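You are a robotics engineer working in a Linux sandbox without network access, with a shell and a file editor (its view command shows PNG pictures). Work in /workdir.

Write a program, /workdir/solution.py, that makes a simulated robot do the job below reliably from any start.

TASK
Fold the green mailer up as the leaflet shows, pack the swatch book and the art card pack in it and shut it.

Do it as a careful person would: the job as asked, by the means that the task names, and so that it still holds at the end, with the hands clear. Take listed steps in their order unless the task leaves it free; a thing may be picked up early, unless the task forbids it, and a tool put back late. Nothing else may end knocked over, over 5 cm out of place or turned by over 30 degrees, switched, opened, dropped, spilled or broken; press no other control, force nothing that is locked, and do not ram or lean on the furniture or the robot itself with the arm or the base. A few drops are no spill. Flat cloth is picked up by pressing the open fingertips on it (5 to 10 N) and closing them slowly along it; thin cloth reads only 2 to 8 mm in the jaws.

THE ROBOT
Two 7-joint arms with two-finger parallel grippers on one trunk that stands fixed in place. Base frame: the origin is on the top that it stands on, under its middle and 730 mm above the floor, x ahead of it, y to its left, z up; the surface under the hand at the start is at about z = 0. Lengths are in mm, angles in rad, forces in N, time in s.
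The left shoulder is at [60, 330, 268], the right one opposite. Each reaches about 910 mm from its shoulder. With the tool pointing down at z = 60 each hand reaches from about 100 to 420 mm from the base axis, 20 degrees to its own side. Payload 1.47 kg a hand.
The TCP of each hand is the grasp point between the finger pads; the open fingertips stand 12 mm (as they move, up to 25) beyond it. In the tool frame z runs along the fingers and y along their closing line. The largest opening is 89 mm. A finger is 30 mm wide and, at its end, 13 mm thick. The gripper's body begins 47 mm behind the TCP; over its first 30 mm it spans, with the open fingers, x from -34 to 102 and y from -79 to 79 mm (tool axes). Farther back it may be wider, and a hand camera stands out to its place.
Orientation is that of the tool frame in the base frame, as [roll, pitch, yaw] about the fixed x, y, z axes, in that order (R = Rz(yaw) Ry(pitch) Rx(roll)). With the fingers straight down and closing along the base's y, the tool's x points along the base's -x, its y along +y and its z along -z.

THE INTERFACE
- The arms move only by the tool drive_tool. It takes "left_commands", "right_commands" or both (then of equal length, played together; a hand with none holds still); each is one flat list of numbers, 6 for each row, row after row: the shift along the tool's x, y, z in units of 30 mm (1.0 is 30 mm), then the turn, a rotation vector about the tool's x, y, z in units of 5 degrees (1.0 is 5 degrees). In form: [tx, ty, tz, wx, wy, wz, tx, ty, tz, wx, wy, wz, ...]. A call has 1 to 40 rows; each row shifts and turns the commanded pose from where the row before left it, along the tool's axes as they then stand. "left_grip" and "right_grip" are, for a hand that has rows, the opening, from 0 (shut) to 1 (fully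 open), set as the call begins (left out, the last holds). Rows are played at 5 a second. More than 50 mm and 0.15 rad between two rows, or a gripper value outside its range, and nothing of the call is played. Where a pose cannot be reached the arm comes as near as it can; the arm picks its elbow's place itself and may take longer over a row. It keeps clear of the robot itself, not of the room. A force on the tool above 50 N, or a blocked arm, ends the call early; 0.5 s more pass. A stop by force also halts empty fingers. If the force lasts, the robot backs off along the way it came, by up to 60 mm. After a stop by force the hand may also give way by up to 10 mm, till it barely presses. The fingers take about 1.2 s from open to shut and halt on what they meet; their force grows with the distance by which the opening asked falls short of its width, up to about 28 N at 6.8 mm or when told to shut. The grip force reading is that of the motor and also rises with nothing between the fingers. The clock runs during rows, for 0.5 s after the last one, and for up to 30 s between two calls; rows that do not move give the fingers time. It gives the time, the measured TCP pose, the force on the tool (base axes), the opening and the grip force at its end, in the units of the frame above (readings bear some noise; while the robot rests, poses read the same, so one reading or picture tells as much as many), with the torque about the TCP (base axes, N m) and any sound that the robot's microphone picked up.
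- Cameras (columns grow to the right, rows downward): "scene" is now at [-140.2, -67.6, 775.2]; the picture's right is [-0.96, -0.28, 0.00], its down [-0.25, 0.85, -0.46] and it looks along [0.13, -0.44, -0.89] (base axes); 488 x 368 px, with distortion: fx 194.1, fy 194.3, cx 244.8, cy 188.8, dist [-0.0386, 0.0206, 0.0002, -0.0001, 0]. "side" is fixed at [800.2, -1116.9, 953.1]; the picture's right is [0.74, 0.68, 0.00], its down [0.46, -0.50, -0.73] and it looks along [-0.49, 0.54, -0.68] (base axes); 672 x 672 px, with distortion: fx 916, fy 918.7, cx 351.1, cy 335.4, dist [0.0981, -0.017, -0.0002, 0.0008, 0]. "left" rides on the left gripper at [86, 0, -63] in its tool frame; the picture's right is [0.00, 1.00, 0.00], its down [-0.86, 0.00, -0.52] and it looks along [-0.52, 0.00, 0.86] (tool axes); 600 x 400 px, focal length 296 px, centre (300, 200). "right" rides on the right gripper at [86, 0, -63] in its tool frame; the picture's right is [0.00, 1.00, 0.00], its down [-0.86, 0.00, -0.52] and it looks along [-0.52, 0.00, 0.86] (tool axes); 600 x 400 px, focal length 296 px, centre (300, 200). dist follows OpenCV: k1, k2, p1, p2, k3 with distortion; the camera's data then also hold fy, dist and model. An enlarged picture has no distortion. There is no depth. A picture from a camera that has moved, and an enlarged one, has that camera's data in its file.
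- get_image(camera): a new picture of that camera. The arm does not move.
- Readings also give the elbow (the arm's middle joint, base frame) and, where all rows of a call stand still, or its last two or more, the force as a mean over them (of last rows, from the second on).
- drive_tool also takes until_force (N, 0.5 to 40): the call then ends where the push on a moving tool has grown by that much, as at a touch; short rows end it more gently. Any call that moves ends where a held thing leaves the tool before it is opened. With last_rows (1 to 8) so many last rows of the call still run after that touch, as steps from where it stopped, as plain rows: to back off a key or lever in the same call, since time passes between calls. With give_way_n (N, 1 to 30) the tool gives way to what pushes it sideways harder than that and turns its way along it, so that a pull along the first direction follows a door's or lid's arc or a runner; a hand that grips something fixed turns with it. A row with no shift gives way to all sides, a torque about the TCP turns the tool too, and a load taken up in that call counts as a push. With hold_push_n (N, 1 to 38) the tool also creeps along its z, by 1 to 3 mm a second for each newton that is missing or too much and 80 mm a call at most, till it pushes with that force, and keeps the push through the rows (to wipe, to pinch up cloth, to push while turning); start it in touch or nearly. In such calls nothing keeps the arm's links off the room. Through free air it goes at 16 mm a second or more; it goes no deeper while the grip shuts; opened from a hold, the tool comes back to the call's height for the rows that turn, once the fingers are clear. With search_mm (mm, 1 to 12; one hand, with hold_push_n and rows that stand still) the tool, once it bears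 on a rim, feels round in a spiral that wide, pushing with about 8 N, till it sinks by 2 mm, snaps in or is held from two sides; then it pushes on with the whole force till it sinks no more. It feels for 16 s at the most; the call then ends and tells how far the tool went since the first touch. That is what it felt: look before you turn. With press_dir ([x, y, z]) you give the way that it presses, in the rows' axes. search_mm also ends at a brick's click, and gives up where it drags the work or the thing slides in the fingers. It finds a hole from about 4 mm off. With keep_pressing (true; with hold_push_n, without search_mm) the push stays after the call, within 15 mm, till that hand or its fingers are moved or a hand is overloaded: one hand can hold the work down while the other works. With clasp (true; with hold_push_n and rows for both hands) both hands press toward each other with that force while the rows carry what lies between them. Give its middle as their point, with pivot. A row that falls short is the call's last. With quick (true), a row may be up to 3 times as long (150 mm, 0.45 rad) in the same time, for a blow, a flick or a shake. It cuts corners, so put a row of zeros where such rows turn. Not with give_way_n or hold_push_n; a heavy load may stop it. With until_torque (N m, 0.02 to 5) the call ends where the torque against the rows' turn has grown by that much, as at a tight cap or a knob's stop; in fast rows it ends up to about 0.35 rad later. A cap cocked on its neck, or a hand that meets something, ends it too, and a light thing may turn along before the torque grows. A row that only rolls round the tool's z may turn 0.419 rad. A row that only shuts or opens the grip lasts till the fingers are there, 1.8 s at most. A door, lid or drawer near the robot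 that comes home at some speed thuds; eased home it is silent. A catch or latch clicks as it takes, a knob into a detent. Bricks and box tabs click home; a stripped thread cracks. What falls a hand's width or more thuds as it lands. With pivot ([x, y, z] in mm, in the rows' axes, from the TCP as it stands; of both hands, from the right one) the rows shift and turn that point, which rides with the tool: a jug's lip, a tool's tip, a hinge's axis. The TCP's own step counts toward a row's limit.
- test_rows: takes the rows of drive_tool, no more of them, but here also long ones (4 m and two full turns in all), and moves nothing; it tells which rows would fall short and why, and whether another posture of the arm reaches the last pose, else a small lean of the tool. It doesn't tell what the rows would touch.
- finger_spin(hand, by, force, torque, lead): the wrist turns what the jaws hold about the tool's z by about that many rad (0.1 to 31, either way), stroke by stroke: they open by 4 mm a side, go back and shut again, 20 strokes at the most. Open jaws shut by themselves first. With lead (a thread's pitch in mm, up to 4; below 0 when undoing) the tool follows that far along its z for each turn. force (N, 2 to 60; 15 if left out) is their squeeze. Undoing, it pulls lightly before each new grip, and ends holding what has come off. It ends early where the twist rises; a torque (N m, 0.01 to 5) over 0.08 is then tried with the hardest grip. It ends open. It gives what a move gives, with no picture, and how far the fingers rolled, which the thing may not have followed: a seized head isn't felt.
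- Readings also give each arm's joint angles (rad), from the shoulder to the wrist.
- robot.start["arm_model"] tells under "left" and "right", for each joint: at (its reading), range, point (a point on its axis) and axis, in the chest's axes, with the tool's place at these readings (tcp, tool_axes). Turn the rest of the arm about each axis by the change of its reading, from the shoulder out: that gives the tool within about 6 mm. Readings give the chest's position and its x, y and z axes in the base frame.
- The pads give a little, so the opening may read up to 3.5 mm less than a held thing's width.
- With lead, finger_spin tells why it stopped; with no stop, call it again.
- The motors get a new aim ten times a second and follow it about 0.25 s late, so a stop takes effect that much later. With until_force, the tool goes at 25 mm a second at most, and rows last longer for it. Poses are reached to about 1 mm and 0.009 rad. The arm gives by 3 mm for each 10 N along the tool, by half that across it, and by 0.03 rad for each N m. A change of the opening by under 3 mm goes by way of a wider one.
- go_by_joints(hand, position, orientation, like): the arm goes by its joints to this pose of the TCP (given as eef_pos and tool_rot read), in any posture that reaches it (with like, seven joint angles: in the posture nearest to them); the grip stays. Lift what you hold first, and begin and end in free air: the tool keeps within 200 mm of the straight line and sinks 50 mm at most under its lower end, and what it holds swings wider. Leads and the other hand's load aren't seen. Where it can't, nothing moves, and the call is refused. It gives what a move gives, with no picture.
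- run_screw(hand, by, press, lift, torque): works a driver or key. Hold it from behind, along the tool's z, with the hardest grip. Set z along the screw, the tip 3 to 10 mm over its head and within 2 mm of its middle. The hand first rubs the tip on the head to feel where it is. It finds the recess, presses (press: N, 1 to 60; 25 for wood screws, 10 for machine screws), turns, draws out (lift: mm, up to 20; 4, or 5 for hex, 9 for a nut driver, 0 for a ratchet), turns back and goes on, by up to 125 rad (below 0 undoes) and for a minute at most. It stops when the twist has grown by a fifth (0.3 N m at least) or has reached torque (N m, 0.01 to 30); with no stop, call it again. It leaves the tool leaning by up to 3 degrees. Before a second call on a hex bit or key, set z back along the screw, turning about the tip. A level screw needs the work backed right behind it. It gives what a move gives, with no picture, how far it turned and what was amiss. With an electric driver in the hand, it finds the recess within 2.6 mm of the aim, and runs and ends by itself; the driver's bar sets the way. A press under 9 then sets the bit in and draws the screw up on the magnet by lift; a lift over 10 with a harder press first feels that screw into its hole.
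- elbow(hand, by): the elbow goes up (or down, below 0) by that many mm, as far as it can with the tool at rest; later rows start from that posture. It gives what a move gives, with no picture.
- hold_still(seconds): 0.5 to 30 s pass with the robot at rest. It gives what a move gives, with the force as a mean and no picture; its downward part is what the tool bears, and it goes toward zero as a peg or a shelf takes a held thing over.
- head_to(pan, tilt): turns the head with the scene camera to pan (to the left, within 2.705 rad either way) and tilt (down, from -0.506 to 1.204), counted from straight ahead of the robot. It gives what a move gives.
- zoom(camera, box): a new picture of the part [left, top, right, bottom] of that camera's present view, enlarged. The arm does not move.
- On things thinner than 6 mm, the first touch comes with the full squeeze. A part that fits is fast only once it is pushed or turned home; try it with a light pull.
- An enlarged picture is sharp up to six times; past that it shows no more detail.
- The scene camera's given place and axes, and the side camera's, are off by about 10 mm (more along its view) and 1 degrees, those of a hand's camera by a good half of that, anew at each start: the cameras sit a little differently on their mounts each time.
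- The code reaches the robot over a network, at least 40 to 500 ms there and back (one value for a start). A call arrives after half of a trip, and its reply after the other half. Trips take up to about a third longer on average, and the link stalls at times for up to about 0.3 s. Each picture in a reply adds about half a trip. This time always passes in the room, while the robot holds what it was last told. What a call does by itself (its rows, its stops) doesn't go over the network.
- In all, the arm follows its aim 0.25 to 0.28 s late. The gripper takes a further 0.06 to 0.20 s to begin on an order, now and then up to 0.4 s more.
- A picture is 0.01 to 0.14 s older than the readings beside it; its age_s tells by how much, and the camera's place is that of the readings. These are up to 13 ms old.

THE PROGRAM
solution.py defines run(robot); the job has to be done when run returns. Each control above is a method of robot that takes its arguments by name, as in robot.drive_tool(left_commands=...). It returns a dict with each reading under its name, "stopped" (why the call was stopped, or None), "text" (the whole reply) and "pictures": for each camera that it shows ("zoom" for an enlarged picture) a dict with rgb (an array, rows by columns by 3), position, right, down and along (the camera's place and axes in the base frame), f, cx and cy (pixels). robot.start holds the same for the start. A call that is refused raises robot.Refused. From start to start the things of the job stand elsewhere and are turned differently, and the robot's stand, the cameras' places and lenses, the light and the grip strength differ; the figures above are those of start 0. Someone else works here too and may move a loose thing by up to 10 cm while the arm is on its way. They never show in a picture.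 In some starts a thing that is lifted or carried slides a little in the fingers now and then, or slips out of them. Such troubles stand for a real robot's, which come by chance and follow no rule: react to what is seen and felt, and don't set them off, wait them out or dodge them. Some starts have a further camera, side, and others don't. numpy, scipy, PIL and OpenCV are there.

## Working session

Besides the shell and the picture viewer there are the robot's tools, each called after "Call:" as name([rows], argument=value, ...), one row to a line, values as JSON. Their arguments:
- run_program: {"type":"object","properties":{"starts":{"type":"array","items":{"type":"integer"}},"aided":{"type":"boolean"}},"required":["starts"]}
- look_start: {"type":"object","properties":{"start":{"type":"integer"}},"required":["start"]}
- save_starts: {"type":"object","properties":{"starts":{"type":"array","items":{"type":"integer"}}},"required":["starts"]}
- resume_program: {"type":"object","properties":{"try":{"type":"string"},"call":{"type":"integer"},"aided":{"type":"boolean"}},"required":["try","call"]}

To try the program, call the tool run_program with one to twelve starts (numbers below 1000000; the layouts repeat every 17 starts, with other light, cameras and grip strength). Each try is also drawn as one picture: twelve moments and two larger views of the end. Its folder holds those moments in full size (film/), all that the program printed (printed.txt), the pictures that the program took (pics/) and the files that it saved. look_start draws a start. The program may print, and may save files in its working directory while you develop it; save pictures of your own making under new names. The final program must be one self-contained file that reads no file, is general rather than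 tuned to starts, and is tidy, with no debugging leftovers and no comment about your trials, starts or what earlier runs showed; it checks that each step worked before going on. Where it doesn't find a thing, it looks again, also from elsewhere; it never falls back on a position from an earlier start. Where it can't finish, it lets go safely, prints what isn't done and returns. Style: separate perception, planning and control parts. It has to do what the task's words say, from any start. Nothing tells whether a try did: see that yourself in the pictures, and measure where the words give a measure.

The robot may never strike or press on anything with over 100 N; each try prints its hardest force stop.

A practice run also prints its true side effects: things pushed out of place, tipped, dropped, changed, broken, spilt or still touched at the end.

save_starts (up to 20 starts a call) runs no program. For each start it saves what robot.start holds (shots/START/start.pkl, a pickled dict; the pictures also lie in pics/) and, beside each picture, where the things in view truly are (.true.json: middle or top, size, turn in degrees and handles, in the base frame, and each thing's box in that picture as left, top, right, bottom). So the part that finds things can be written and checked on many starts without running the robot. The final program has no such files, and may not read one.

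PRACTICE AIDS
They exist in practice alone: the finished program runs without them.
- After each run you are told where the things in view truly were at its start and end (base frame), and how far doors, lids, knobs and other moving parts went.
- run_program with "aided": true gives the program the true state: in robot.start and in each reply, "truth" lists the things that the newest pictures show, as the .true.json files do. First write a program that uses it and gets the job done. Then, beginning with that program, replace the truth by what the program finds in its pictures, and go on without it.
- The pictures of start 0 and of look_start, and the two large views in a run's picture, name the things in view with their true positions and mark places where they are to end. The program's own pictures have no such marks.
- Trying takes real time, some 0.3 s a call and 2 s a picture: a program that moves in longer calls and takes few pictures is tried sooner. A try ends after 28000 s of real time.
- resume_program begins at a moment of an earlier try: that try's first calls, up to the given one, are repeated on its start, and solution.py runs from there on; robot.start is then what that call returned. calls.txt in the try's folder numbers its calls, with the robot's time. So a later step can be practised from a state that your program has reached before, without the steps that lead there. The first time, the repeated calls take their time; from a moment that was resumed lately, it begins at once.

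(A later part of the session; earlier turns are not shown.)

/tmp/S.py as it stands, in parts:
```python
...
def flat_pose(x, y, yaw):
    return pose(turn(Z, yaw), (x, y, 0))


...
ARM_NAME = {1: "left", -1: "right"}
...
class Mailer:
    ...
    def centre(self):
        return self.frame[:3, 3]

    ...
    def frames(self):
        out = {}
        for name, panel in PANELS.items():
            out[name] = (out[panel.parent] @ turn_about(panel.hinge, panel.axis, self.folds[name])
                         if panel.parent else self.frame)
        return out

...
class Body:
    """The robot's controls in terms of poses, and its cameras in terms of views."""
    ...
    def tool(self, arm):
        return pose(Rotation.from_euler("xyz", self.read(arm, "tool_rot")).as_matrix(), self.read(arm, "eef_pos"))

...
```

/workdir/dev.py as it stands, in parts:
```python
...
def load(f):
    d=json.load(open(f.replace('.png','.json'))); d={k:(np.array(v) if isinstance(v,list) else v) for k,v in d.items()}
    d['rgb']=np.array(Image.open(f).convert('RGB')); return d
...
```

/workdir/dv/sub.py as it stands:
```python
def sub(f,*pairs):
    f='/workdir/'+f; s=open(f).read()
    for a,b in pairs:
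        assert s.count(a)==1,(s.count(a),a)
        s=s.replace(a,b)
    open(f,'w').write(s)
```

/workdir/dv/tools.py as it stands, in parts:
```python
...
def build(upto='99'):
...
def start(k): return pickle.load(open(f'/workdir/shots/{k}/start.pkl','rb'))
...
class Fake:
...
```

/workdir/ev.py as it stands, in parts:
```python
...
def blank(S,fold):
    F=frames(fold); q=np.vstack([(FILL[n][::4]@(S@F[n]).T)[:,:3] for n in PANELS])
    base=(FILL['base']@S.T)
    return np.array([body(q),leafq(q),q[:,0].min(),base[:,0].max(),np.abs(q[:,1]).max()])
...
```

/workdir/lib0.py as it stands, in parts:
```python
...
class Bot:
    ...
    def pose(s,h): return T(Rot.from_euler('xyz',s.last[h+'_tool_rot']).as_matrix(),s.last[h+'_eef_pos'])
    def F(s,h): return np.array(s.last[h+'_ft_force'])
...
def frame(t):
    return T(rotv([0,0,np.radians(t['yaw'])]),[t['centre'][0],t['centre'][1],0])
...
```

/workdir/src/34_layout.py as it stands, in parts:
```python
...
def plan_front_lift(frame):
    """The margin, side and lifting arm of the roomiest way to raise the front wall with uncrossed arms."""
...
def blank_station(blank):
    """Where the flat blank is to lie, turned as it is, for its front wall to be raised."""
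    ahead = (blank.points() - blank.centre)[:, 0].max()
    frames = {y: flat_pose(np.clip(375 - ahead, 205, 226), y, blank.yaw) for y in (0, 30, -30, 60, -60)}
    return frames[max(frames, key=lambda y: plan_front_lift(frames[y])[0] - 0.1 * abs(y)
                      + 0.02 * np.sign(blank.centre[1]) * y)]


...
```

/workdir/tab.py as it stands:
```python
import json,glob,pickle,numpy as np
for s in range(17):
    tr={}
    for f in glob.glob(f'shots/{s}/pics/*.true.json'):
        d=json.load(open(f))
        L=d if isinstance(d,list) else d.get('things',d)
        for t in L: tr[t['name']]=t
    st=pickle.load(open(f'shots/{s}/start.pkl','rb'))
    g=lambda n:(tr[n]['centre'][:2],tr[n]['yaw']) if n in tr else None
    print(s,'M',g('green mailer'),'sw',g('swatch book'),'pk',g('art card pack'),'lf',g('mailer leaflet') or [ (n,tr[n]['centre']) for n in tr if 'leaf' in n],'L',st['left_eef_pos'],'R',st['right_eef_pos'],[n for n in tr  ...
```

```bash
cd /workdir; cat src/50_steps.py; cat dv/dry.py dv/tools.py dv/job_survey.py; cat mk pr dv/sub.py
```

```text
# ======================================================================================
# Control: the steps of the job
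# ======================================================================================

class Packer:
    """Each step starts from what is seen, ends with the free hands on their perches, and looks at its result."""

    def __init__(self, robot):
        self.body = Body(robot)
        self.sight = Sight(self.body)
        self.hands = Hands(self.body, self.sight.obstacles)
        self.side, self.blank_goal = 1, None

    @property
    def mailer(self):
        return self.sight.mailer

    def lay(self, strokes, side):
        return laid_out(strokes, self.mailer.frame, side)

    def at(self, tool, side):
        return self.mailer.frame @ mirrored(tool, side)

    def review(self, folds=None, frame=None, drift=6):
        """Perches the free hands and looks, with these folds and this place expected."""
        self.sight.expect(folds or {}, frame)
        for arm in sorted(ARM_NAME, key=lambda arm: arm * self.body.tool(arm)[1, 3]):
            if arm != self.hands.holder:
                self.hands.perch(arm)
        self.sight.observe(drift)

    def demand(self, fold, low, high=180):
        if not low <= self.mailer.folds[fold] <= high:
            raise Trouble(f"the {fold} panel stands at {self.mailer.folds[fold]:.0f} degrees")

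    # ---- making room -----------------------------------------------------------------

    def survey(self):
        for arm in sorted(ARM_NAME, key=lambda arm: abs(self.body.tool(arm)[1, 3])):
            self.hands.perch(arm)
        self.sight.survey()

    def make_room(self):
        self.blank_goal = blank_station(self.mailer)
        self.side, moves = plan_parking(self.mailer, self.blank_goal, self.sight.items)
        for name, spot in moves:
            self.carry_item(name, [spot, spot @ flat_pose(0, 0, 180)], into_box=False)

    def centre_blank(self):
        goal = self.blank_goal[:3, 3]
        for _ in range(14):
            if norm(goal - self.mailer.centre) < 8:
                return
            arm, way = self.hands.best_way(drag_ways(self.mailer, goal))
            stroke = (way[2] - way[1])[:3, 3]
            self.hands.enter(arm, way, 0)
            if self.hands.land(arm, way[1]):
                self.body.shift(arm, -2 * Z)
                self.body.shift(arm, stroke, step=12)
            self.hands.lift_off(arm)
            self.review(frame=moved(self.mailer.frame, DRAG_SHARE * stroke), drift=40)
        raise Trouble("the blank does not follow the fingers")

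    # ---- the long walls --------------------------------------------------------------

    def raise_front_wall(self):
        hands, body = self.hands, self.body
        _, side, arm = plan_front_lift(self.mailer.frame)
        seat, spot = self.at(at_front_edge(7), side), self.at(BASE_PRESS, side)
        hands.enter(-arm, [moved(spot, 60 * Z), spot], 0)
        hands.enter(arm, [moved(seat, 70 * Z), seat] + whole_way(self.lay(front_lift(), side)), 0)
        hands.land(arm, seat, 2, depth=2)
        level = (body.tool(arm)[2, 3] - seat[2, 3]) * Z
        hands.press(-arm, spot, 32)
        inward = self.mailer.frame[:3, 1]
        for gap in (-3, -6, -9, -12):
            body.move(arm, moved(self.at(at_front_edge(gap), side), level), 3)
            if -body.force(arm) @ inward > 4:
                break
        else:
            raise Trouble("the finger did not meet the edge of the front wall")
        felt = (body.tool(arm) - self.at(at_front_edge(0), side))[:3, 3] @ inward * inward
        hands.play(arm, laid_out(front_lift(), moved(self.mailer.frame, level + felt), side))
        hands.lift_off(-arm)
        self.review({"front": 76})
        self.demand("front", 62)

    def crease_back_wall(self):
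        hands, side = self.hands, self.side
        goal = station(*SWING_STATION, side)
        hands.take_wall(-side, self.mailer, SWING_GRIP, whole_way(laid_out(base_swing(), goal, side)))
        hands.carry(goal, 90)
        self.review({"front": 90}, goal)
        spot = self.at(BACK_PRESS, side)
        up, halfway, down = laid_out(base_swing(), goal, side)
        hands.enter(side, [moved(spot, 60 * Z), spot] + whole_way(self.lay(off_back_wall(), side)), 0)
        hands.press(side, spot, 20)
        hands.play(-side, [up, halfway])
        hands.play(side, self.lay(off_back_wall(), side))
        hands.play(-side, [down])
        hands.leave_wall()
        self.review({"front": 64, "back": 36}, drift=12)
        self.demand("back", 18)

    def stand_walls(self):
        hands, side = self.hands, self.side
        spot = self.at(FLAP_PRESS, side)
        hands.enter(-side, low_approach(-side, spot), 0)
        self.body.move(-side, low_approach(-side, spot)[:3])
        hands.press(-side, spot, 28)
        if self.mailer.folds["back"] < 78:
            easy, hard, out = (self.lay(part, side) for part in back_push(self.mailer.folds))
            hands.enter(side, whole_way(easy + hard + out), 0)
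            hands.play(side, easy)
            for tool in whole_way(hard):
                self.body.move(side, tool, 4)
                if self.body.force(side)[2] > 22:
                    break
            hands.play(side, out)
            self.sight.expect({"back": 85})
        hands.work(side, self.lay(front_push(self.mailer.folds["front"]), side))
        self.body.move(-side, low_approach(-side, spot)[2::-1])
        self.review({"front": 76}, drift=10)
        self.demand("back", 76)
        self.demand("front", 66)

    # ---- the sides -------------------------------------------------------------------

    def hold_at(self, place, side, wall=88):
        """Has the hand opposite to a side hold the mailer at a station."""
        hands, goal = self.hands, station(*place, side)
        if hands.holder == side:
            self.put_down(MAIN_STATION, side)
        if hands.holder is None:
            ahead = [held(frame, angle, mirrored(HOLDING_GRIP, side)) for frame, angle in (
                (goal, wall), (goal, 80), (station(*SIDE_STATION, side), 88), (station(*MAIN_STATION, side), 88))]
            hands.take_wall(-side, self.mailer, HOLDING_GRIP, ahead)
        hands.carry(goal, wall)
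        self.review({"front": wall}, goal)

    def put_down(self, place, side):
        goal = station(*place, side)
        self.hands.carry(goal, 87)
        self.hands.leave_wall()
        self.review({"front": 84}, goal)

    def is_locked(self, side):
        return self.mailer.folds[sided("outer", side)] > 75

    def fold_ears(self, side):
        hands, first = self.hands, not self.is_locked(-side)
        back_ear, front_ear = sided("back ear", side), sided("front ear", side)
        self.hold_at(EAR_STATION, side, 104 if first else 86)
        wall = 80 if first else 84
        back, front = self.lay(back_ear_push(), side), self.lay(front_ear_push(wall), side)
        hands.enter(side, whole_way(back + front), 0)
        hands.play(side, back)
        hands.carry(hands.place, wall)
        hands.play(side, front)
        hands.carry(hands.place, 88)
        self.review({"front": 88, back_ear: 89, front_ear: 89})
        self.demand(back_ear, 72)
        self.demand(front_ear, 72)

    def roll_side(self, side):
        hands = self.hands
        self.hold_at(SIDE_STATION, side)
        beside, under, roll = (self.lay(part, side) for part in side_roll())
        place, rim = hands.place, self.at(RIM_PRESS, side)
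        hands.enter(side, whole_way(beside + under + roll) + [rim], 0)
        hands.play(side, beside)
        hands.carry(tipped(place, side, not self.is_locked(-side)))
        hands.play(side, under)
        hands.carry(place)
        clicks = self.body.clicks
        hands.play(side, roll)
        hands.land(side, rim)
        hands.bear_down(side, 28, 5)
        self.body.move(side, moved(rim, 60 * Z))
        self.review({sided(name, side): 90 for name in ("outer", "top", "inner")})
        self.demand(sided("outer", side), 78)
        if self.body.clicks < clicks + 2:
            raise Trouble("the tabs did not click into their slots")

    # ---- the things ------------------------------------------------------------------

    def carry_item(self, name, goals, into_box):
        hands, body, sight = self.hands, self.body, self.sight
        grasp, goal = plan_carrying(sight.items[name], goals, into_box, sight.obstacles(name), hands.room)
        arm = grasp.arm
        hands.enter(arm, low_approach(arm, grasp.pick(sight.items[name])), PICK_OPENING)
        for stage in (slice(1, 3), slice(2, 4)):
            sight.look_at_item(name, arm)
            way = low_approach(arm, grasp.pick(sight.items[name]))
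            body.move(arm, way[stage], opening=PICK_OPENING)
        body.grip(arm, 0)
        if abs(body.opening(arm) - ITEM_SIZE[1]) > 6:
            raise Trouble(f"the fingers did not close on the {name}")
        body.move(arm, way[2::-1])
        sight.items.pop(name)
        tool = goal @ grasp.holding()
        way = box_approach(tool) if into_box else low_approach(arm, tool)
        hands.enter(arm, way)
        tool = goal @ sight.look_at_held(name, arm, grasp.holding())
        way = box_approach(tool) if into_box else low_approach(arm, tool)
        body.move(arm, way[:-2] + [moved(tool, 8 * Z)])
        body.touch(arm, -12 * Z, 4)
        body.grip(arm, ITEM_SIZE[1] + (5 if into_box else 14))
        sight.items[name] = goal
        body.move(arm, way[-2::-1])
        sight.look_at_item(name, arm)
        hands.perch(arm)

    def pack(self, name, side):
        if self.hands.holder:
            self.put_down(MAIN_STATION, side)
        self.carry_item(name, [place_in_box(self.mailer.frame, side)], into_box=True)
        self.sight.packed[name] = inv(self.mailer.frame) @ self.sight.items.pop(name)
        self.review()

    # ---- the lid ---------------------------------------------------------------------

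    def fold_tuck(self, side):
        self.hold_at(LID_STATION, side, 87)
        self.hands.work(side, self.lay(tuck_roll(self.mailer.folds), side))
        self.review({"tuck": 63})
        self.demand("tuck", 50)

    def fold_wing(self, side):
        self.hold_at(LID_STATION, side, 87)
        self.hands.work(side, self.lay(wing_fold(self.mailer.folds, 18), side))
        self.review({sided("wing", side): 91})
        self.demand(sided("wing", side), 84)

    def shut_lid(self, side):
        if self.hands.holder:
            self.put_down(SHUT_STATION, side)
        self.hands.work(side, self.lay(lid_shutting(self.mailer.folds), side))
        self.review({"back": 90, "lid": 82, "tuck": 90}, drift=15)
        self.demand("lid", 74)

    def press_lid(self, side):
        spot = self.at(LID_PRESS, side)
        self.hands.enter(side, [moved(spot, 60 * Z), spot], 0)
        self.body.move(side, moved(spot, 30 * Z))
        self.body.touch(side, -40 * Z, 5)
        self.hands.bear_down(side, 25, 10)
        self.body.call("hold_still", seconds=5)
        self.body.shift(side, 14 * Z, step=0.7)
        self.hands.lift_off(side, 60)
        self.review({"lid": 88})
        self.demand("lid", 85)

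    def steps(self):
        yield "find the mailer and the things", self.survey
        yield "put the things aside", self.make_room
        yield "bring the blank before the robot", self.centre_blank
        yield "raise the front wall", self.raise_front_wall
        yield "crease the back wall", self.crease_back_wall
        yield "stand the long walls up", self.stand_walls
        side = self.side
        for each in (side, -side):
            yield f"fold the {ARM_NAME[each]} ears in", partial(self.fold_ears, each)
            yield f"roll the {ARM_NAME[each]} side in", partial(self.roll_side, each)
        for name, each in zip(ITEMS, (1, -1)):
            yield f"pack the {name}", partial(self.pack, name, each)
        yield "fold the tuck flap", partial(self.fold_tuck, side)
        for each in (side, -side):
            yield f"fold the {ARM_NAME[each]} wing", partial(self.fold_wing, each)
        yield "shut the lid", partial(self.shut_lid, side)
        yield "press the lid home", partial(self.press_lid, side)


"""kinematic dry run: python3 dv/dry.py layouts... ; env SET='NAME=val;..'"""
import sys,os; sys.path.insert(0,'/workdir/dv')
from tools import *
import numpy as np
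S=build('59'); exec(os.environ.get('SET',''),S.__dict__)
from scipy.spatial.transform import Rotation as Rot
class Dry:
    class Refused(Exception): pass
    def __init__(s,k):
        s.start={a:b for a,b in start(k).items() if a!='pictures'}; s.r=dict(s.start); s.m={}; s.why={}; s.n=0
    def put(s,arm,q):
        n=S.ARM_NAME[arm]; ax,p,_,pts=S.kinematics(arm,q[None]); s.r[n+'_joint angles']=q.tolist(); s.r[n+'_eef_pos']=p[0].tolist(); s.r[n+'_tool_rot']=Rot.from_matrix(ax[0]).as_euler('xyz').tolist()
        b=s.p.body; b.reading=s.r; room=S.Room(*b.balls(-arm),np.zeros((1,3))-500,900,b.opening(arm)); T=S.pose(ax[0],p[0])
        C=S.apply(T,np.vstack([S.block_corners(x) for x in S.hand_blocks(room.opening)])); c,r=S.arm_balls(arm,q[None])
        O=S.apply(S.inv(b.tool(-arm)),C)
        for k,v in dict(leaf=min(S.stand_gap(C[None],np.zeros(len(C)),room)[0],S.stand_gap(c,r,room)[0]),arm=S.arm_margin(arm,q[None],room)[0],mast=S.capsule_gap(C[None],0,S.MAST+[S.column(1),S.column(-1)])[0],
            other=min(S.block_distance(O,S.hand_blocks(b.opening(-arm))).min(),S.ball_gap(C[None],0,room.other_centres[:-10],room.other_radii[:-10])[0]),wide=465-max(abs(C[:,1]).max(),(abs(c[0,:,1])+r).max())).items():
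            if v<s.m.get(k,999):
                s.m[k]=v; s.why[k]=f"{n[0]}{p[0].round().astype(int).tolist()}".replace(' ','')+(min(terms(S,arm,q[None],room).items(),key=lambda t:t[1][0])[0] +str(q.round(1)).replace('  ',' ') if k=='arm' else '')
    def rep(s,stopped=None,text=''): s.n+=1; return {**s.r,'stopped':stopped,'text':text}
    def drive_tool(s,until_force=None,**kw):
        for arm,n in S.ARM_NAME.items():
            if n+'_commands' not in kw: continue
            if n+'_grip' in kw: s.r[n+'_width']=max(kw[n+'_grip']*89,s.inhand)
            P=s.p.body.aim[arm].copy(); q=np.array(s.r[n+'_joint angles']); rows=np.reshape(kw[n+'_commands'],(-1,6))
            if until_force: rows=rows[:len(rows)*6//11+1]
            for r in rows:
                P=P@S.pose(Rot.from_rotvec(np.radians(r[3:]*5)).as_matrix(),r[:3]*30); q,left=S.converge(arm,q[None],P,3); q=q[0]
                if np.abs(r).max()>0: s.put(arm,q)
            f=-s.p.mailer.frame[:3,1]*5 if s.p.mailer else np.zeros(3); s.r[n+'_ft_force']=[f[0],f[1],30]
        return s.rep('as was asked' if until_force else None,'heard: click, click')
    inhand=0
    def go_by_joints(s,hand,position,orientation,like):
        arm=1 if hand=='left' else -1; q0=np.array(s.r[hand+'_joint angles'])
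        for t in np.linspace(0,1,9)[1:]: s.put(arm,q0+t*(np.array(like)-q0))
        return s.rep()
    def hold_still(s,seconds): return s.rep()
def dry(k,only=None):
    R=Dry(k); p=R.p=S.Packer(R); T=truth0(k); sg=p.sight; out=[]
    def survey():
        f=lambda t:S.flat_pose(*t['centre'][:2],t['yaw'])
        sg.mailer=S.Mailer(f(T['green mailer'])); sg.items={n:f(T[n]) for n in S.ITEMS}
    def look(name,arm): R.inhand=0 if R.r[S.ARM_NAME[arm]+'_width']<70 and R.inhand else 52
    sg.survey=survey; sg.observe=lambda drift:None; sg.look_at_item=look; sg.look_at_held=lambda n,a,g:g; p.search=lambda *a:None; p.calibrate=lambda:None
    raw=S.plan_transfer.raw if hasattr(S.plan_transfer,'raw') else S.plan_transfer
    def pt(*a,**kw):
        t=raw(*a,**kw)
        if t.margin<float(os.environ.get('EX',-999)): print(k,R.step,a[0],round(t.margin)); explain(S,*a); sys.stdout.flush()
        R.m['plan']=min(R.m.get('plan',999),t.margin); return t
    pt.raw=raw; S.plan_transfer=pt
    for name,f in p.steps():
        R.m={}; R.step=name; t=time.time(); err=''
        try: f()
        except S.Trouble as e: err='TROUBLE '+str(e)
        bad=' '.join(f"{a}={b:.0f}{R.why.get(a,'') if WHY else ''}" for a,b in R.m.items() if b<LIM)
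        if (bad or err) and not name.startswith('find'): out.append(f"{k:2} {name[:24]:24} {bad} {err}".replace("'",''))
        if err or name.startswith(STOP): break
    return out+[f'{k:2} side {p.side} calls {R.n}']
WHY=os.environ.get('WHY','1')=='1'; LIM=float(os.environ.get('LIM',5)); STOP=os.environ.get('STOP','zz')
if __name__=='__main__':
    from multiprocessing import Pool
    with Pool(os.cpu_count()) as P:
        for o in P.map(dry,[int(a) for a in sys.argv[1:]] or range(17)): print('\n'.join(o))
import sys, glob, pickle, json, time
sys.path.insert(0,'/workdir')
from PIL import Image
def build(upto='99'):
    g={}
    import types
    m=types.ModuleType('S'); sys.modules['S']=m
    src=''.join(open(f).read() for f in sorted(glob.glob('/workdir/src/*.py')) if f.split('/')[-1][:2]<=upto)
    open('/tmp/S.py','w').write(src)
    exec(compile(src,'/tmp/S.py','exec'),m.__dict__)
    import numpy as np; np.set_printoptions(precision=2,suppress=True,linewidth=200)
    return m
def start(k): return pickle.load(open(f'/workdir/shots/{k}/start.pkl','rb'))
def sheet(ims,cols,w=None,out='/workdir/v/m.png'):
    import numpy as np, cv2
    if w: ims=[cv2.resize(i,(w,int(i.shape[0]*w/i.shape[1])),interpolation=cv2.INTER_AREA if w<i.shape[1] else cv2.INTER_CUBIC) for i in ims]
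    ims=[np.dstack([i]*3) if i.ndim==2 else i for i in ims]
    H=max(i.shape[0] for i in ims); W=max(i.shape[1] for i in ims); R=-(-len(ims)//cols)
    S=np.zeros((R*H,cols*W,3),np.uint8)
    for k,i in enumerate(ims): S[k//cols*H:k//cols*H+i.shape[0],k%cols*W:k%cols*W+i.shape[1]]=i
    Image.fromarray(S).save(out)
class Fake:
    def __init__(s,r): s.start=r
def views(S,f):
    out=[]; b=None
    for v in pickle.load(open(f,'rb')):
        b=b or S.Body(Fake(v['reading'])); b.reading=v['reading']; out.append(b.view(v['camera'],v['picture']))
    return out
def draw(S,v,m=None,mask=True):
    import numpy as np, cv2
    im=v.rgb.astype(np.uint8).copy()
    if mask:
        for M,col in(((v.robot_depth<1e4),(255,0,255)),(v.green>S.GREEN,(255,255,0))):
            cv2.drawContours(im,cv2.findContours(M.astype(np.uint8),cv2.RETR_LIST,cv2.CHAIN_APPROX_NONE)[0],-1,col,1)
    if m is not None:
        for n,F in m.frames().items():
            cv2.polylines(im,[np.round(v.project(S.facing(v,F,S.PANELS[n].outline)[0])*16).astype(np.int32)],True,(255,0,0),1,cv2.LINE_AA,4)
    return im
def truth0(k):
    T={}
    for f in glob.glob(f'/workdir/shots/{k%17}/pics/*.true.json'):
        d=json.load(open(f))
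        for t in (d if isinstance(d,list) else d.get('things',d)): T[t['name']]=t
    return T
def surveys(): return sorted(glob.glob('/workdir/runs/06[78]_*/views.pkl'))
def num(f): return int(f.split('_start')[1].split('/')[0])
def terms(S,arm,q,room):
    import numpy as np
    _,tcp,_,P=S.kinematics(arm,q); c,r=S.arm_balls(arm,q); a,s,u=(P[:,3]*[1,arm,1]).T
    return dict(quad=np.hypot(np.maximum(a+70,0),np.maximum(480-s,0))-130,ey=np.maximum(440,arm*tcp[:,1]-130)-s,ex=a+150,ez=u-380,lim=300*np.minimum(q-S.JOINT_LOW,S.JOINT_HIGH-q).min(1),q6=200*q[:,5],
      mast=S.capsule_gap(c,r,S.MAST),col=S.capsule_gap(c[:,-10:],r[-10:],[S.column(-arm)]),stand=S.stand_gap(c,r,room)+10,other=S.ball_gap(c[:,:-2],r[:-2],room.other_centres,room.other_radii))
def hterms(S,way,room):
    import numpy as np
    P=np.array(S.subdivided(way,30,0.2)); c,r=S.hand_balls(P[:,:3,:3],P[:,:3,3],room.opening)
    return {k:round(v.min()) for k,v in dict(mast=S.capsule_gap(c,r,S.MAST+[S.column(1),S.column(-1)]),stand=S.stand_gap(c,r,room),floor=(c[...,2]-r).min(1)-25,things=S.ball_gap(c,r,room.things,0),other=S.ball_gap(c,r,room.other_centres,room.other_radii)).items() if v.min()<30}
def explain(S,arm,joints,tool,way,room,height):
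    import numpy as np
    print('  from',tool[:3,3].round(),'to',way[0][:3,3].round(),way[0][:3,2].round(1),'x',way[0][:3,0].round(1))
    for e in S.side_ways(arm,way[0],height)[:3]:
        e=e[::-1]; E=S.postures(arm,e[0])
        if not len(E): print('  no posture'); continue
        m=S.way_margin(arm,E,e+way,room)[0]; k=m.argmax(); Q,miss=S.track(arm,E[k:k+1],e+way); t=terms(S,arm,Q[:,0],room)
        print('  own',round(m[k]),{a:(round(v.min()),int(v.argmin())) for a,v in t.items() if v.min()<30},len(Q),'hand',hterms(S,e,room),'swing',round(S.swing_margin(arm,joints,E[k:k+1],room)[0]))
import pickle
def goto(b,arm,target):
    room=Room(*b.balls(-arm),np.array([[0,0,-500.]]),b.width[arm],b.opening(arm))
    T=max((plan_transfer(arm,b.joints(arm),b.aim[arm],[t],room) for t in target),key=lambda t:t.margin); print(round(T.margin),end=" ")
    if T.margin<-5: raise Trouble('no way')
    if T.exit: b.move(arm,T.exit)
    b.swing(arm,T.entry[0],T.joints); b.move(arm,T.entry[1:])
def run(robot):
    b=Body(robot); V=[]; tr={}
    b.width={a:max(465,(np.abs(b.balls(a)[0][:,1])+b.balls(a)[1]).max()+20) for a in(1,-1)}
    raw=b.view
    def view(camera,picture):
        V.append(dict(camera=camera,picture=picture,reading={k:v for k,v in b.reading.items() if k not in('pictures','text')})); return raw(camera,picture)
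    b.view=view
    for arm in sorted((1,-1),key=lambda a:abs(b.tool(a)[1,3])): goto(b,arm,[perch(arm)])
    for pan,y in((0.9,480),(-0.9,-480),(0.0,0)): b.head_zoom((160,y,0),330,pan)
    for arm in(1,-1): b.hand_view(arm)
    b.width={1:465,-1:465}
    for arm in(1,-1):
        goto(b,arm,looking_poses((310,300*arm,340),(150,570*arm,0))); b.hand_view(arm); goto(b,arm,[perch(arm)])
    pickle.dump(V,open('views.pkl','wb'))
cat src/*.py "$@" > solution.py
f=$(ls -d runs/* | tail -1); echo $f; tail -1 $f/calls.txt; sed 's/ ?[a-z,+-]*//' $f/printed.txt | cut -c1-170 | head -${1:-200}
def sub(f,*pairs):
    f='/workdir/'+f; s=open(f).read()
    for a,b in pairs:
        assert s.count(a)==1,(s.count(a),a)
        s=s.replace(a,b)
    open(f,'w').write(s)
```

```bash
cd /workdir; cat model.py | head -70; grep -n "def mframe" -A14 lib*.py | head -40; grep -n "TN" lib*.py model.py | head; python3 tab.py; python3 - <<'E'
import json,glob
d=json.load(open(glob.glob('/workdir/shots/6/pics/*scene*.true.json')[0]))
print(json.dumps(d)[:2500])
E
```

```text
# name: (parent, hinge point, hinge axis, outline) in the flat blank's frame
def _panels():
    P={'base':(None,None,None,[(-88.3,-54),(88.3,-54),(88.3,54),(-88.3,54)])}
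    P['front']=('base',(0,-54),(-1,0),[(-84.8,-54),(-84.8,-114),(-10,-114),(-7,-107),(0,-104),(7,-107),(10,-114),(84.8,-114),(84.8,-54)])
    P['back']=('base',(0,54),(1,0),[(84.8,54),(84.8,115.2),(-84.8,115.2),(-84.8,54)])
    P['lid']=('back',(0,115.2),(1,0),[(77,115.2),(77,219.5),(-77,219.5),(-77,115.2)])
    P['tuck']=('lid',(0,219.5),(1,0),[(72.5,219.5),(72.5,254),(67,268),(53,274),(-53,274),(-67,268),(-72.5,254),(-72.5,219.5)])
    for s,n in((1,'+'),(-1,'-')):
        f=lambda pts:[(s*x,y) for x,y in pts][::s]
        ear=[(84.8,56),(133.5,56),(133.5,97.5),(109.3,110.5),(84.8,113)]
        P['bear'+n]=('back',(s*84.8,0),(0,-s),f(ear))
        P['fear'+n]=('front',(s*84.8,0),(0,-s),f([(x,-y) for x,y in ear][::-1]))
        P['wing'+n]=('lid',(s*77,0),(0,-s),f([(77,117),(88,119),(100,126),(116,141),(128,161),(128,194),(77,212)]))
        P['outer'+n]=('base',(s*88.3,0),(0,-s),f([(88.3,-54),(149.3,-54),(149.3,54),(88.3,54)]))
        P['top'+n]=('outer'+n,(s*149.3,0),(0,-s),f([(149.3,-51),(156.1,-51),(156.1,51),(149.3,51)]))
        P['inner'+n]=('top'+n,(s*156.1,0),(0,-s),f([(156.1,-51),(213.5,-48),(213.5,-38),(217.4,-38),(217.4,-18),(213.5,-18),(213.5,18),(217.4,18),(217.4,38),(213.5,38),(213.5,48),(156.1,51)]))
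    return P
PANELS=_panels()
def frames(fold):
    out={}
    for n,(par,pt,ax,_) in PANELS.items():
        if par is None: out[n]=np.eye(4); continue
        R=rotv(np.r_[ax,0]*np.radians(fold.get(n,0))); p=np.r_[pt,1.5]
        out[n]=out[par]@T(R,p-R@p)
    return out
def outline(fold,M=np.eye(4),z=1.5):
    F=frames(fold)
    return {n:(np.c_[np.array(v[3],float),np.full(len(v[3]),z),np.ones(len(v[3]))]@(M@F[n]).T)[:,:3] for n,v in PANELS.items()}
def _fill(poly,step=5):
    import cv2
    poly=np.array(poly,np.float32); lo,hi=poly.min(0),poly.max(0)
    g=[(x,y) for x in np.arange(lo[0],hi[0],step) for y in np.arange(lo[1],hi[1],step) if cv2.pointPolygonTest(poly,(float(x),float(y)),False)>=0]
    for a,c in zip(poly,np.roll(poly,-1,0)): g+=list(np.linspace(a,c,int(np.linalg.norm(c-a)/step)+2))
    g=np.array(g); return np.c_[g,np.full(len(g),1.5),np.ones(len(g))]
FILL={n:_fill(v[3]) for n,v in PANELS.items()}
def clear(P,w,fold,M=np.eye(4),lim=12):
    F=frames(fold); out={}
    for n in PANELS:
        d=sdf(P,w,(FILL[n]@(M@F[n]).T)[:,:3]).min()-1.5
        if d<lim: out[n]=round(d)
    return out
TN={'front wall':'front','back wall':'back','lid':'lid','tuck flap':'tuck'}
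for a,n in(('right','+'),('left','-')):
    TN.update({a+' front ear':'fear'+n,a+' back ear':'bear'+n,a+' lid wing':'wing'+n,a+' outer wall':'outer'+n,a+' wall top':'top'+n,a+' inner wall':'inner'+n})
def folds(tr): return {TN[n]:t['now'] for n,t in tr.items() if n in TN}
def _ang(s):
    f=folds(s.truth); m=s.truth.get('green mailer')
    return ' '.join(f'{n}={f[n]:.0f}' for n in PANELS if n in f and abs(f[n])>=1.5)+' ?'+','.join(n for n in list(PANELS)[1:] if n not in f)+(' M=%s %s tilt %s'%(m['centre'],m['yaw'],m['tilt']) if m else '')
Bot.angles=_ang
lib0.py:109:def mframe(tr):
lib0.py-110-    m=tr['green mailer']; c=np.array(m['centre'][:2]); a0=np.radians(m['yaw'])
lib0.py-111-    A=[(0,0)];B=[c]
lib0.py-112-    for n,l in LOCAL.items():
lib0.py-113-        if n in tr: A.append(l);B.append(tr[n]['pivot'][:2])
lib0.py-114-    for s,n in((-1,'left'),(1,'right')):
lib0.py-115-        if all(abs(tr.get(n+k,{'now':9})['now'])<3 for k in(' outer wall',' wall top',' inner wall')):
lib0.py-116-            A+=[(s*186.05,0),(s*156.1,0),(s*149.3,0)];B+=[tr[n+' inner wall']['centre'][:2],tr[n+' inner wall']['pivot'][:2],tr[n+' wall top']['pivot'][:2]]
lib0.py-117-    A=np.array(A,float);B=np.array(B,float); a,bb=A-A.mean(0),B-B.mean(0)
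lib0.py-118-    k=2500
lib0.py-119-    th=np.arctan2((a[:,0]*bb[:,1]-a[:,1]*bb[:,0]).sum()+k*np.sin(a0),(a*bb).sum()+k*np.cos(a0)); R=rotv([0,0,th])
lib0.py-120-    return T(R,np.r_[B.mean(0)-R[:2,:2]@A.mean(0),0])
lib0.py-121-def on_panel(H,u,alpha,r,w,flip=1,lean=0):
lib0.py-122-    """hand in the panel's plane at fold angle alpha, fingertips at radius r"""
lib0.py-123-    a=np.radians(alpha); d=u*np.cos(a)+Z*np.sin(a); n=u*np.sin(a)-Z*np.cos(a)
model.py:42:TN={'front wall':'front','back wall':'back','lid':'lid','tuck flap':'tuck'}
model.py:44:    TN.update({a+' front ear':'fear'+n,a+' back ear':'bear'+n,a+' lid wing':'wing'+n,a+' outer wall':'outer'+n,a+' wall top':'top'+n,a+' inner wall':'inner'+n})
model.py:45:def folds(tr): return {TN[n]:t['now'] for n,t in tr.items() if n in TN}
0 M ([239.0, -383.0], 114.0) sw ([101.0, -643.0], -60.0) pk ([17.0, -121.0], 112.0) lf ([-201.0, -443.0], 88.0) L [460.0, -52.0, 254.7] R [68.2, -730.4, 234.6] []
1 M ([318.0, -295.0], 88.0) sw ([184.0, -553.0], 160.0) pk ([190.0, 22.0], 139.0) lf ([-138.0, -410.0], 88.0) L [513.6, -5.2, 238.7] R [68.2, -730.3, 298.6] []
2 M ([247.0, -350.0], 86.0) sw ([134.0, -732.0], 7.0) pk ([139.0, -112.0], 8.0) lf [] L [460.2, -48.4, 212.6] R [68.1, -730.3, 269.9] []
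3 M ([265.0, -272.0], 84.0) sw ([247.0, -612.0], -96.0) pk ([94.0, -49.0], 80.0) lf [] L [459.4, -56.2, 212.4] R [68.3, -730.3, 342.6] []
4 M ([75.0, -149.0], -166.0) sw ([200.0, -546.0], 40.0) pk ([144.0, 44.0], 12.0) lf [] L [462.1, -27.9, 285.9] R [68.3, -730.6, 273.2] []
5 M ([178.0, 62.0], 126.0) sw ([309.0, 343.0], -54.0) pk ([288.0, -306.0], -143.0) lf ([491.0, 12.0], -97.0) L [407.8, 219.0, 254.8] R [451.9, -99.8, 238.6] []
6 M ([265.0, -9.0], 92.0) sw ([246.0, -392.0], 88.0) pk ([262.0, 266.0], 38.0) lf [] L [384.9, 71.6, 289.4] R [391.5, -246.6, 329.9] []
7 M ([214.0, -49.0], 119.0) sw ([284.0, -487.0], -60.0) pk ([18.0, 129.0], 39.0) lf [('pan tray leaflet', [-206.0, -840.0, 393.0])] L [462.1, -24.4, 335.2] R [70.4, -730.4, 232.8] ['pan tray leaflet']
8 M ([272.0, -361.0], 93.0) sw ([200.0, -623.0], 134.0) pk ([161.0, -152.0], -102.0) lf [] L [462.5, -20.4, 301.0] R [68.2, -730.3, 258.9] []
9 M ([256.0, -192.0], 78.0) sw ([104.0, -594.0], 49.0) pk ([38.0, 115.0], 46.0) lf [('pan tray leaflet', [-206.0, -940.0, 393.0]), ('easel leaflet', [-206.0, -940.0, 83.0])] L [459.7, -55.5, 257.0] R [68.4, -730.3, 271.8] ['pan tray leaflet', 'easel leaflet']
10 M ([250.0, -441.0], 83.0) sw ([116.0, -681.0], -51.0) pk ([86.0, -160.0], -85.0) lf [] L [462.1, -25.5, 290.3] R [68.2, -730.4, 304.2] []
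11 M ([183.0, -136.0], 67.0) sw ([235.0, -498.0], -14.0) pk ([239.0, 204.0], -97.0) lf [] L [455.3, -83.5, 305.8] R [68.3, -730.5, 342.3] []
12 M ([204.0, -270.0], 84.0) sw ([77.0, -607.0], -6.0) pk ([120.0, 33.0], -43.0) lf [] L [456.3, -75.2, 275.6] R [68.3, -730.3, 282.5] []
13 M ([199.0, -258.0], 102.0) sw ([13.0, -612.0], -118.0) pk ([287.0, -50.0], -37.0) lf [] L [386.3, -64.3, 281.1] R [367.2, -520.7, 310.0] []
14 M ([238.0, -333.0], 89.0) sw ([101.0, -591.0], -56.0) pk ([282.0, 37.0], -168.0) lf [('easel leaflet', [-156.0, -990.0, 83.0])] L [462.8, -7.2, 299.5] R [68.3, -730.2, 305.1] ['easel leaflet']
15 M ([228.0, 437.0], 77.0) sw ([38.0, 677.0], -161.0) pk ([88.0, 101.0], 91.0) lf [] L [68.4, 730.4, 341.0] R [459.7, 54.0, 259.2] []
16 M ([227.0, -238.0], 111.0) sw ([32.0, -529.0], 84.0) pk ([230.0, 24.0], -138.0) lf [] L [461.9, -27.8, 290.0] R [68.2, -730.4, 271.3] []
{"time_s": 0.0, "things": [{"name": "green mailer", "centre": [265.0, -9.0, 2.0], "size": [176.0, 108.0, 3.0], "yaw": 92.0, "tilt": 0, "foot_top_z": [0.0, 3.0], "box": [203, 169, 250, 200]}, {"name": "swatch book", "centre": [246.0, -392.0, 9.0], "size": [92.0, 52.0, 18.0], "yaw": 88.0, "tilt": 0, "foot_top_z": [0.0, 18.0], "box": [302, 164, 325, 179]}, {"name": "green mailer inside", "top": [261.0, -9.0, 3.0], "size": [132.0, 81.0], "yaw": 92.0}, {"name": "art card pack", "centre": [262.0, 266.0, 9.0], "size": [92.0, 54.0, 17.0], "yaw": 38.0, "tilt": 0, "foot_top_z": [0.0, 17.0], "box": [148, 185, 174, 209]}, {"name": "green mailer right front ear", "centre": [344.0, 104.0, 2.0], "handles": [[339.0, 122.0, 2.0]], "moves": "turns", "axis": [1.0, 0.04, 0.0], "pivot": [347.0, 80.0, 2.0], "now": -0.0, "shut_open": [90.0, 0.0], "box": [192, 166, 204, 180]}, {"name": "green mailer front wall", "centre":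 [349.0, -5.0, 2.0], "moves": "turns", "axis": [0.04, -1.0, 0.0], "pivot": [319.0, -6.0, 2.0], "now": -0.0, "shut_open": [90.0, 0.0], "box": [202, 157, 242, 177]}, {"name": "green mailer right outer wall", "centre": [260.0, 110.0, 2.0], "moves": "turns", "axis": [1.0, 0.04, 0.0], "pivot": [262.0, 80.0, 2.0], "now": -0.0, "shut_open": [90.0, 0.0], "box": [189, 177, 208, 205]}, {"name": "green mailer right wall top", "centre": [259.0, 144.0, 2.0], "moves": "turns", "axis": [1.0, 0.04, 0.0], "pivot": [259.0, 141.0, 2.0], "now": 0.0, "shut_open": [90.0, 0.0], "box": [188, 181, 193, 204]}, {"name": "green mailer right inner wall", "centre": [257.0, 177.0, 2.0], "handles": [[256.0, 200.0, 2.0]], "moves": "turns", "axis": [1.0, 0.04, 0.0], "pivot": [259.0, 147.0, 2.0], "now": 0.0, "shut_open": [90.0, 0.0], "box": [174, 182, 192, 206]}, {"name": "green mailer left front ear", "centre": [353.0, -114.0, 2.0], "handles": [[350.0, -132.0, 2.0]], "moves": "turns", "axis": [-1.0, -0.04, 0.0], "pivot": [354.0, -90.0, 2.0], "now": -0.0, "shut_open": [90.0, 0.0], "box": [240, 157, 253, 169]}, {"name": "green mailer left inner wall", "centre": [273.0, -195.0, 2.0], "handles": [[274.0, -217.0, 2.0]], "moves": "turns", "axis": [-1.0, -0.04, 0.0], "pivot": [272.0, -165.0, 2.0], "now": 0.0, "shut_open": [90.0, 0.0], "box": [258, 164, 278, 186]}, {"name": "green mailer right back ear", "centre": [178.0, 96.0, 2.0], "handles": [[181.0, 115.0, 2.0]], "moves": "turns", "axis": [1.0, 0.04, 0.0], "pivot": [176.0, 72.0, 2.0], "now": 0.0, "shut_open": [90.0, 0.0], "box": [197, 201, 212, 215]}
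```

```bash
cd /workdir; export OMP_NUM_THREADS=1 OPENBLAS_NUM_THREADS=1; sed -n 104,109p lib0.py; python3 - <<'E'
import sys; sys.path.insert(0,'dv')
from sub import sub
sub('src/34_layout.py',('''    frames = {y: flat_pose(np.clip(375 - ahead, 205, 226), y, blank.yaw) for y in (0, 30, -30, 60, -60)}
    return frames[max(frames, key=lambda y: plan_front_lift(frames[y])[0] - 0.1 * abs(y)
                      + 0.02 * np.sign(blank.centre[1]) * y)]
''','''    frames = [flat_pose(x, y, blank.yaw) for x in {np.clip(375 - ahead, 205, 226), 226} for y in (0, 30, -30, 60, -60)]
    return max(frames, key=lambda frame: plan_front_lift(frame)[0] - 0.7 * frame[0, 3] - 0.1 * abs(frame[1, 3])
               + 0.02 * np.sign(blank.centre[1]) * frame[1, 3])
'''))
from tools import *
import numpy as np
S=build('59')
for k in (0,1,2,5,9,15):
    s=start(k)
    b=S.Body(Fake(s))
    for arm,n in S.ARM_NAME.items():
        p=s['pictures'][n]; F=S.inv(b.tool(arm))@S.pose(np.column_stack([p[k] for k in ("right","down","along")]),p['position'])
        print(k,n,F[:3,3],F[:3,2],p['f'],p['cx'],p['cy'],p['rgb'].shape,[x for x in p if x not in('rgb','position','right','down','along','f','cx','cy')])
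    print({c:(p['rgb'].shape,round(p['f'])) for c,p in s['pictures'].items()})
E
STOP=crease LIM=-9 WHY=1 python3 dv/dry.py 4 0 7 5
```

```text
    """hand leaning outward by beta; feat = offset along outer dir of the reference tip point"""
    b=np.radians(beta); zt=-Z*np.cos(b)-u*np.sin(b); n=u*np.cos(b)-Z*np.sin(b)
    p=H+u*uz[0]+Z*uz[1]
    return T(axes(zt,n*flip),p-tip(w)*zt-feat*n)
LOCAL={'front wall':(0,-54),'back wall':(0,54),'left outer wall':(-88.3,0),'right outer wall':(88.3,0)}
def mframe(tr):
0 left [ 86.9    0.17 -63.5 ] [-0.52  0.    0.86] 296.2 300.0 200.0 (400, 600, 3) ['age_s']
0 right [ 86.6   -0.52 -63.8 ] [-0.52  0.    0.86] 296.2 300.0 200.0 (400, 600, 3) ['age_s']
{'scene': ((368, 488, 3), 194), 'right': ((400, 600, 3), 296), 'left': ((400, 600, 3), 296), 'side': ((672, 672, 3), 916)}
1 left [ 86.4    0.71 -63.6 ] [-0.52 -0.    0.86] 296.2 300.0 200.0 (400, 600, 3) ['age_s']
1 right [ 87.2   0.  -64.1] [-0.52 -0.    0.86] 296.2 300.0 200.0 (400, 600, 3) ['age_s']
{'scene': ((368, 488, 3), 235), 'right': ((400, 600, 3), 296), 'left': ((400, 600, 3), 296), 'side': ((672, 672, 3), 557)}
2 left [ 85.8   -0.87 -63.3 ] [-0.52 -0.    0.86] 296.2 300.0 200.0 (400, 600, 3) ['age_s']
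2 right [ 84.9    0.12 -63.9 ] [-0.52  0.    0.86] 296.2 300.0 200.0 (400, 600, 3) ['age_s']
{'scene': ((368, 488, 3), 190), 'right': ((400, 600, 3), 296), 'left': ((400, 600, 3), 296), 'side': ((672, 672, 3), 661)}
5 left [ 86.47   0.61 -63.77] [-0.52  0.    0.86] 296.2 300.0 200.0 (400, 600, 3) ['age_s']
5 right [ 87.1   -0.29 -63.5 ] [-0.52 -0.    0.86] 296.2 300.0 200.0 (400, 600, 3) ['age_s']
{'scene': ((368, 488, 3), 207), 'right': ((400, 600, 3), 296), 'left': ((400, 600, 3), 296), 'side': ((672, 672, 3), 808)}
9 left [ 86.7   -0.79 -63.5 ] [-0.52  0.    0.86] 296.2 300.0 200.0 (400, 600, 3) ['age_s']
9 right [ 85.4   -0.71 -63.6 ] [-0.52  0.    0.86] 296.2 300.0 200.0 (400, 600, 3) ['age_s']
{'scene': ((368, 488, 3), 203), 'right': ((400, 600, 3), 296), 'left': ((400, 600, 3), 296), 'side': ((672, 672, 3), 916)}
15 left [ 85.8    0.89 -63.4 ] [-0.52 -0.    0.86] 296.2 300.0 200.0 (400, 600, 3) ['age_s']
15 right [ 87.3    0.43 -63.8 ] [-0.52  0.    0.86] 296.2 300.0 200.0 (400, 600, 3) ['age_s']
{'scene': ((368, 488, 3), 200), 'right': ((400, 600, 3), 296), 'left': ((400, 600, 3), 296), 'side': ((672, 672, 3), 916)}
 4 side 1 calls 88
 0 bring the blank before t wide=-79r[282,-451,173] 
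 0 raise the front wall     leaf=-11r[365,14,30] arm=-14l[242,57,249]quad[ 0.6 -0.5 0.3 2.4 0.2 1.2 -1.9] wide=-26r[339,-23,177] 
 0 side 1 calls 107
 7 raise the front wall     arm=-11l[242,55,249]quad[ 0.6 -0.5 0.3 2.4 0.2 1.2 -1.9] 
 7 side 1 calls 73
 5 put the things aside     wide=-11l[346,359,150] 
 5 side 1 calls 89
```

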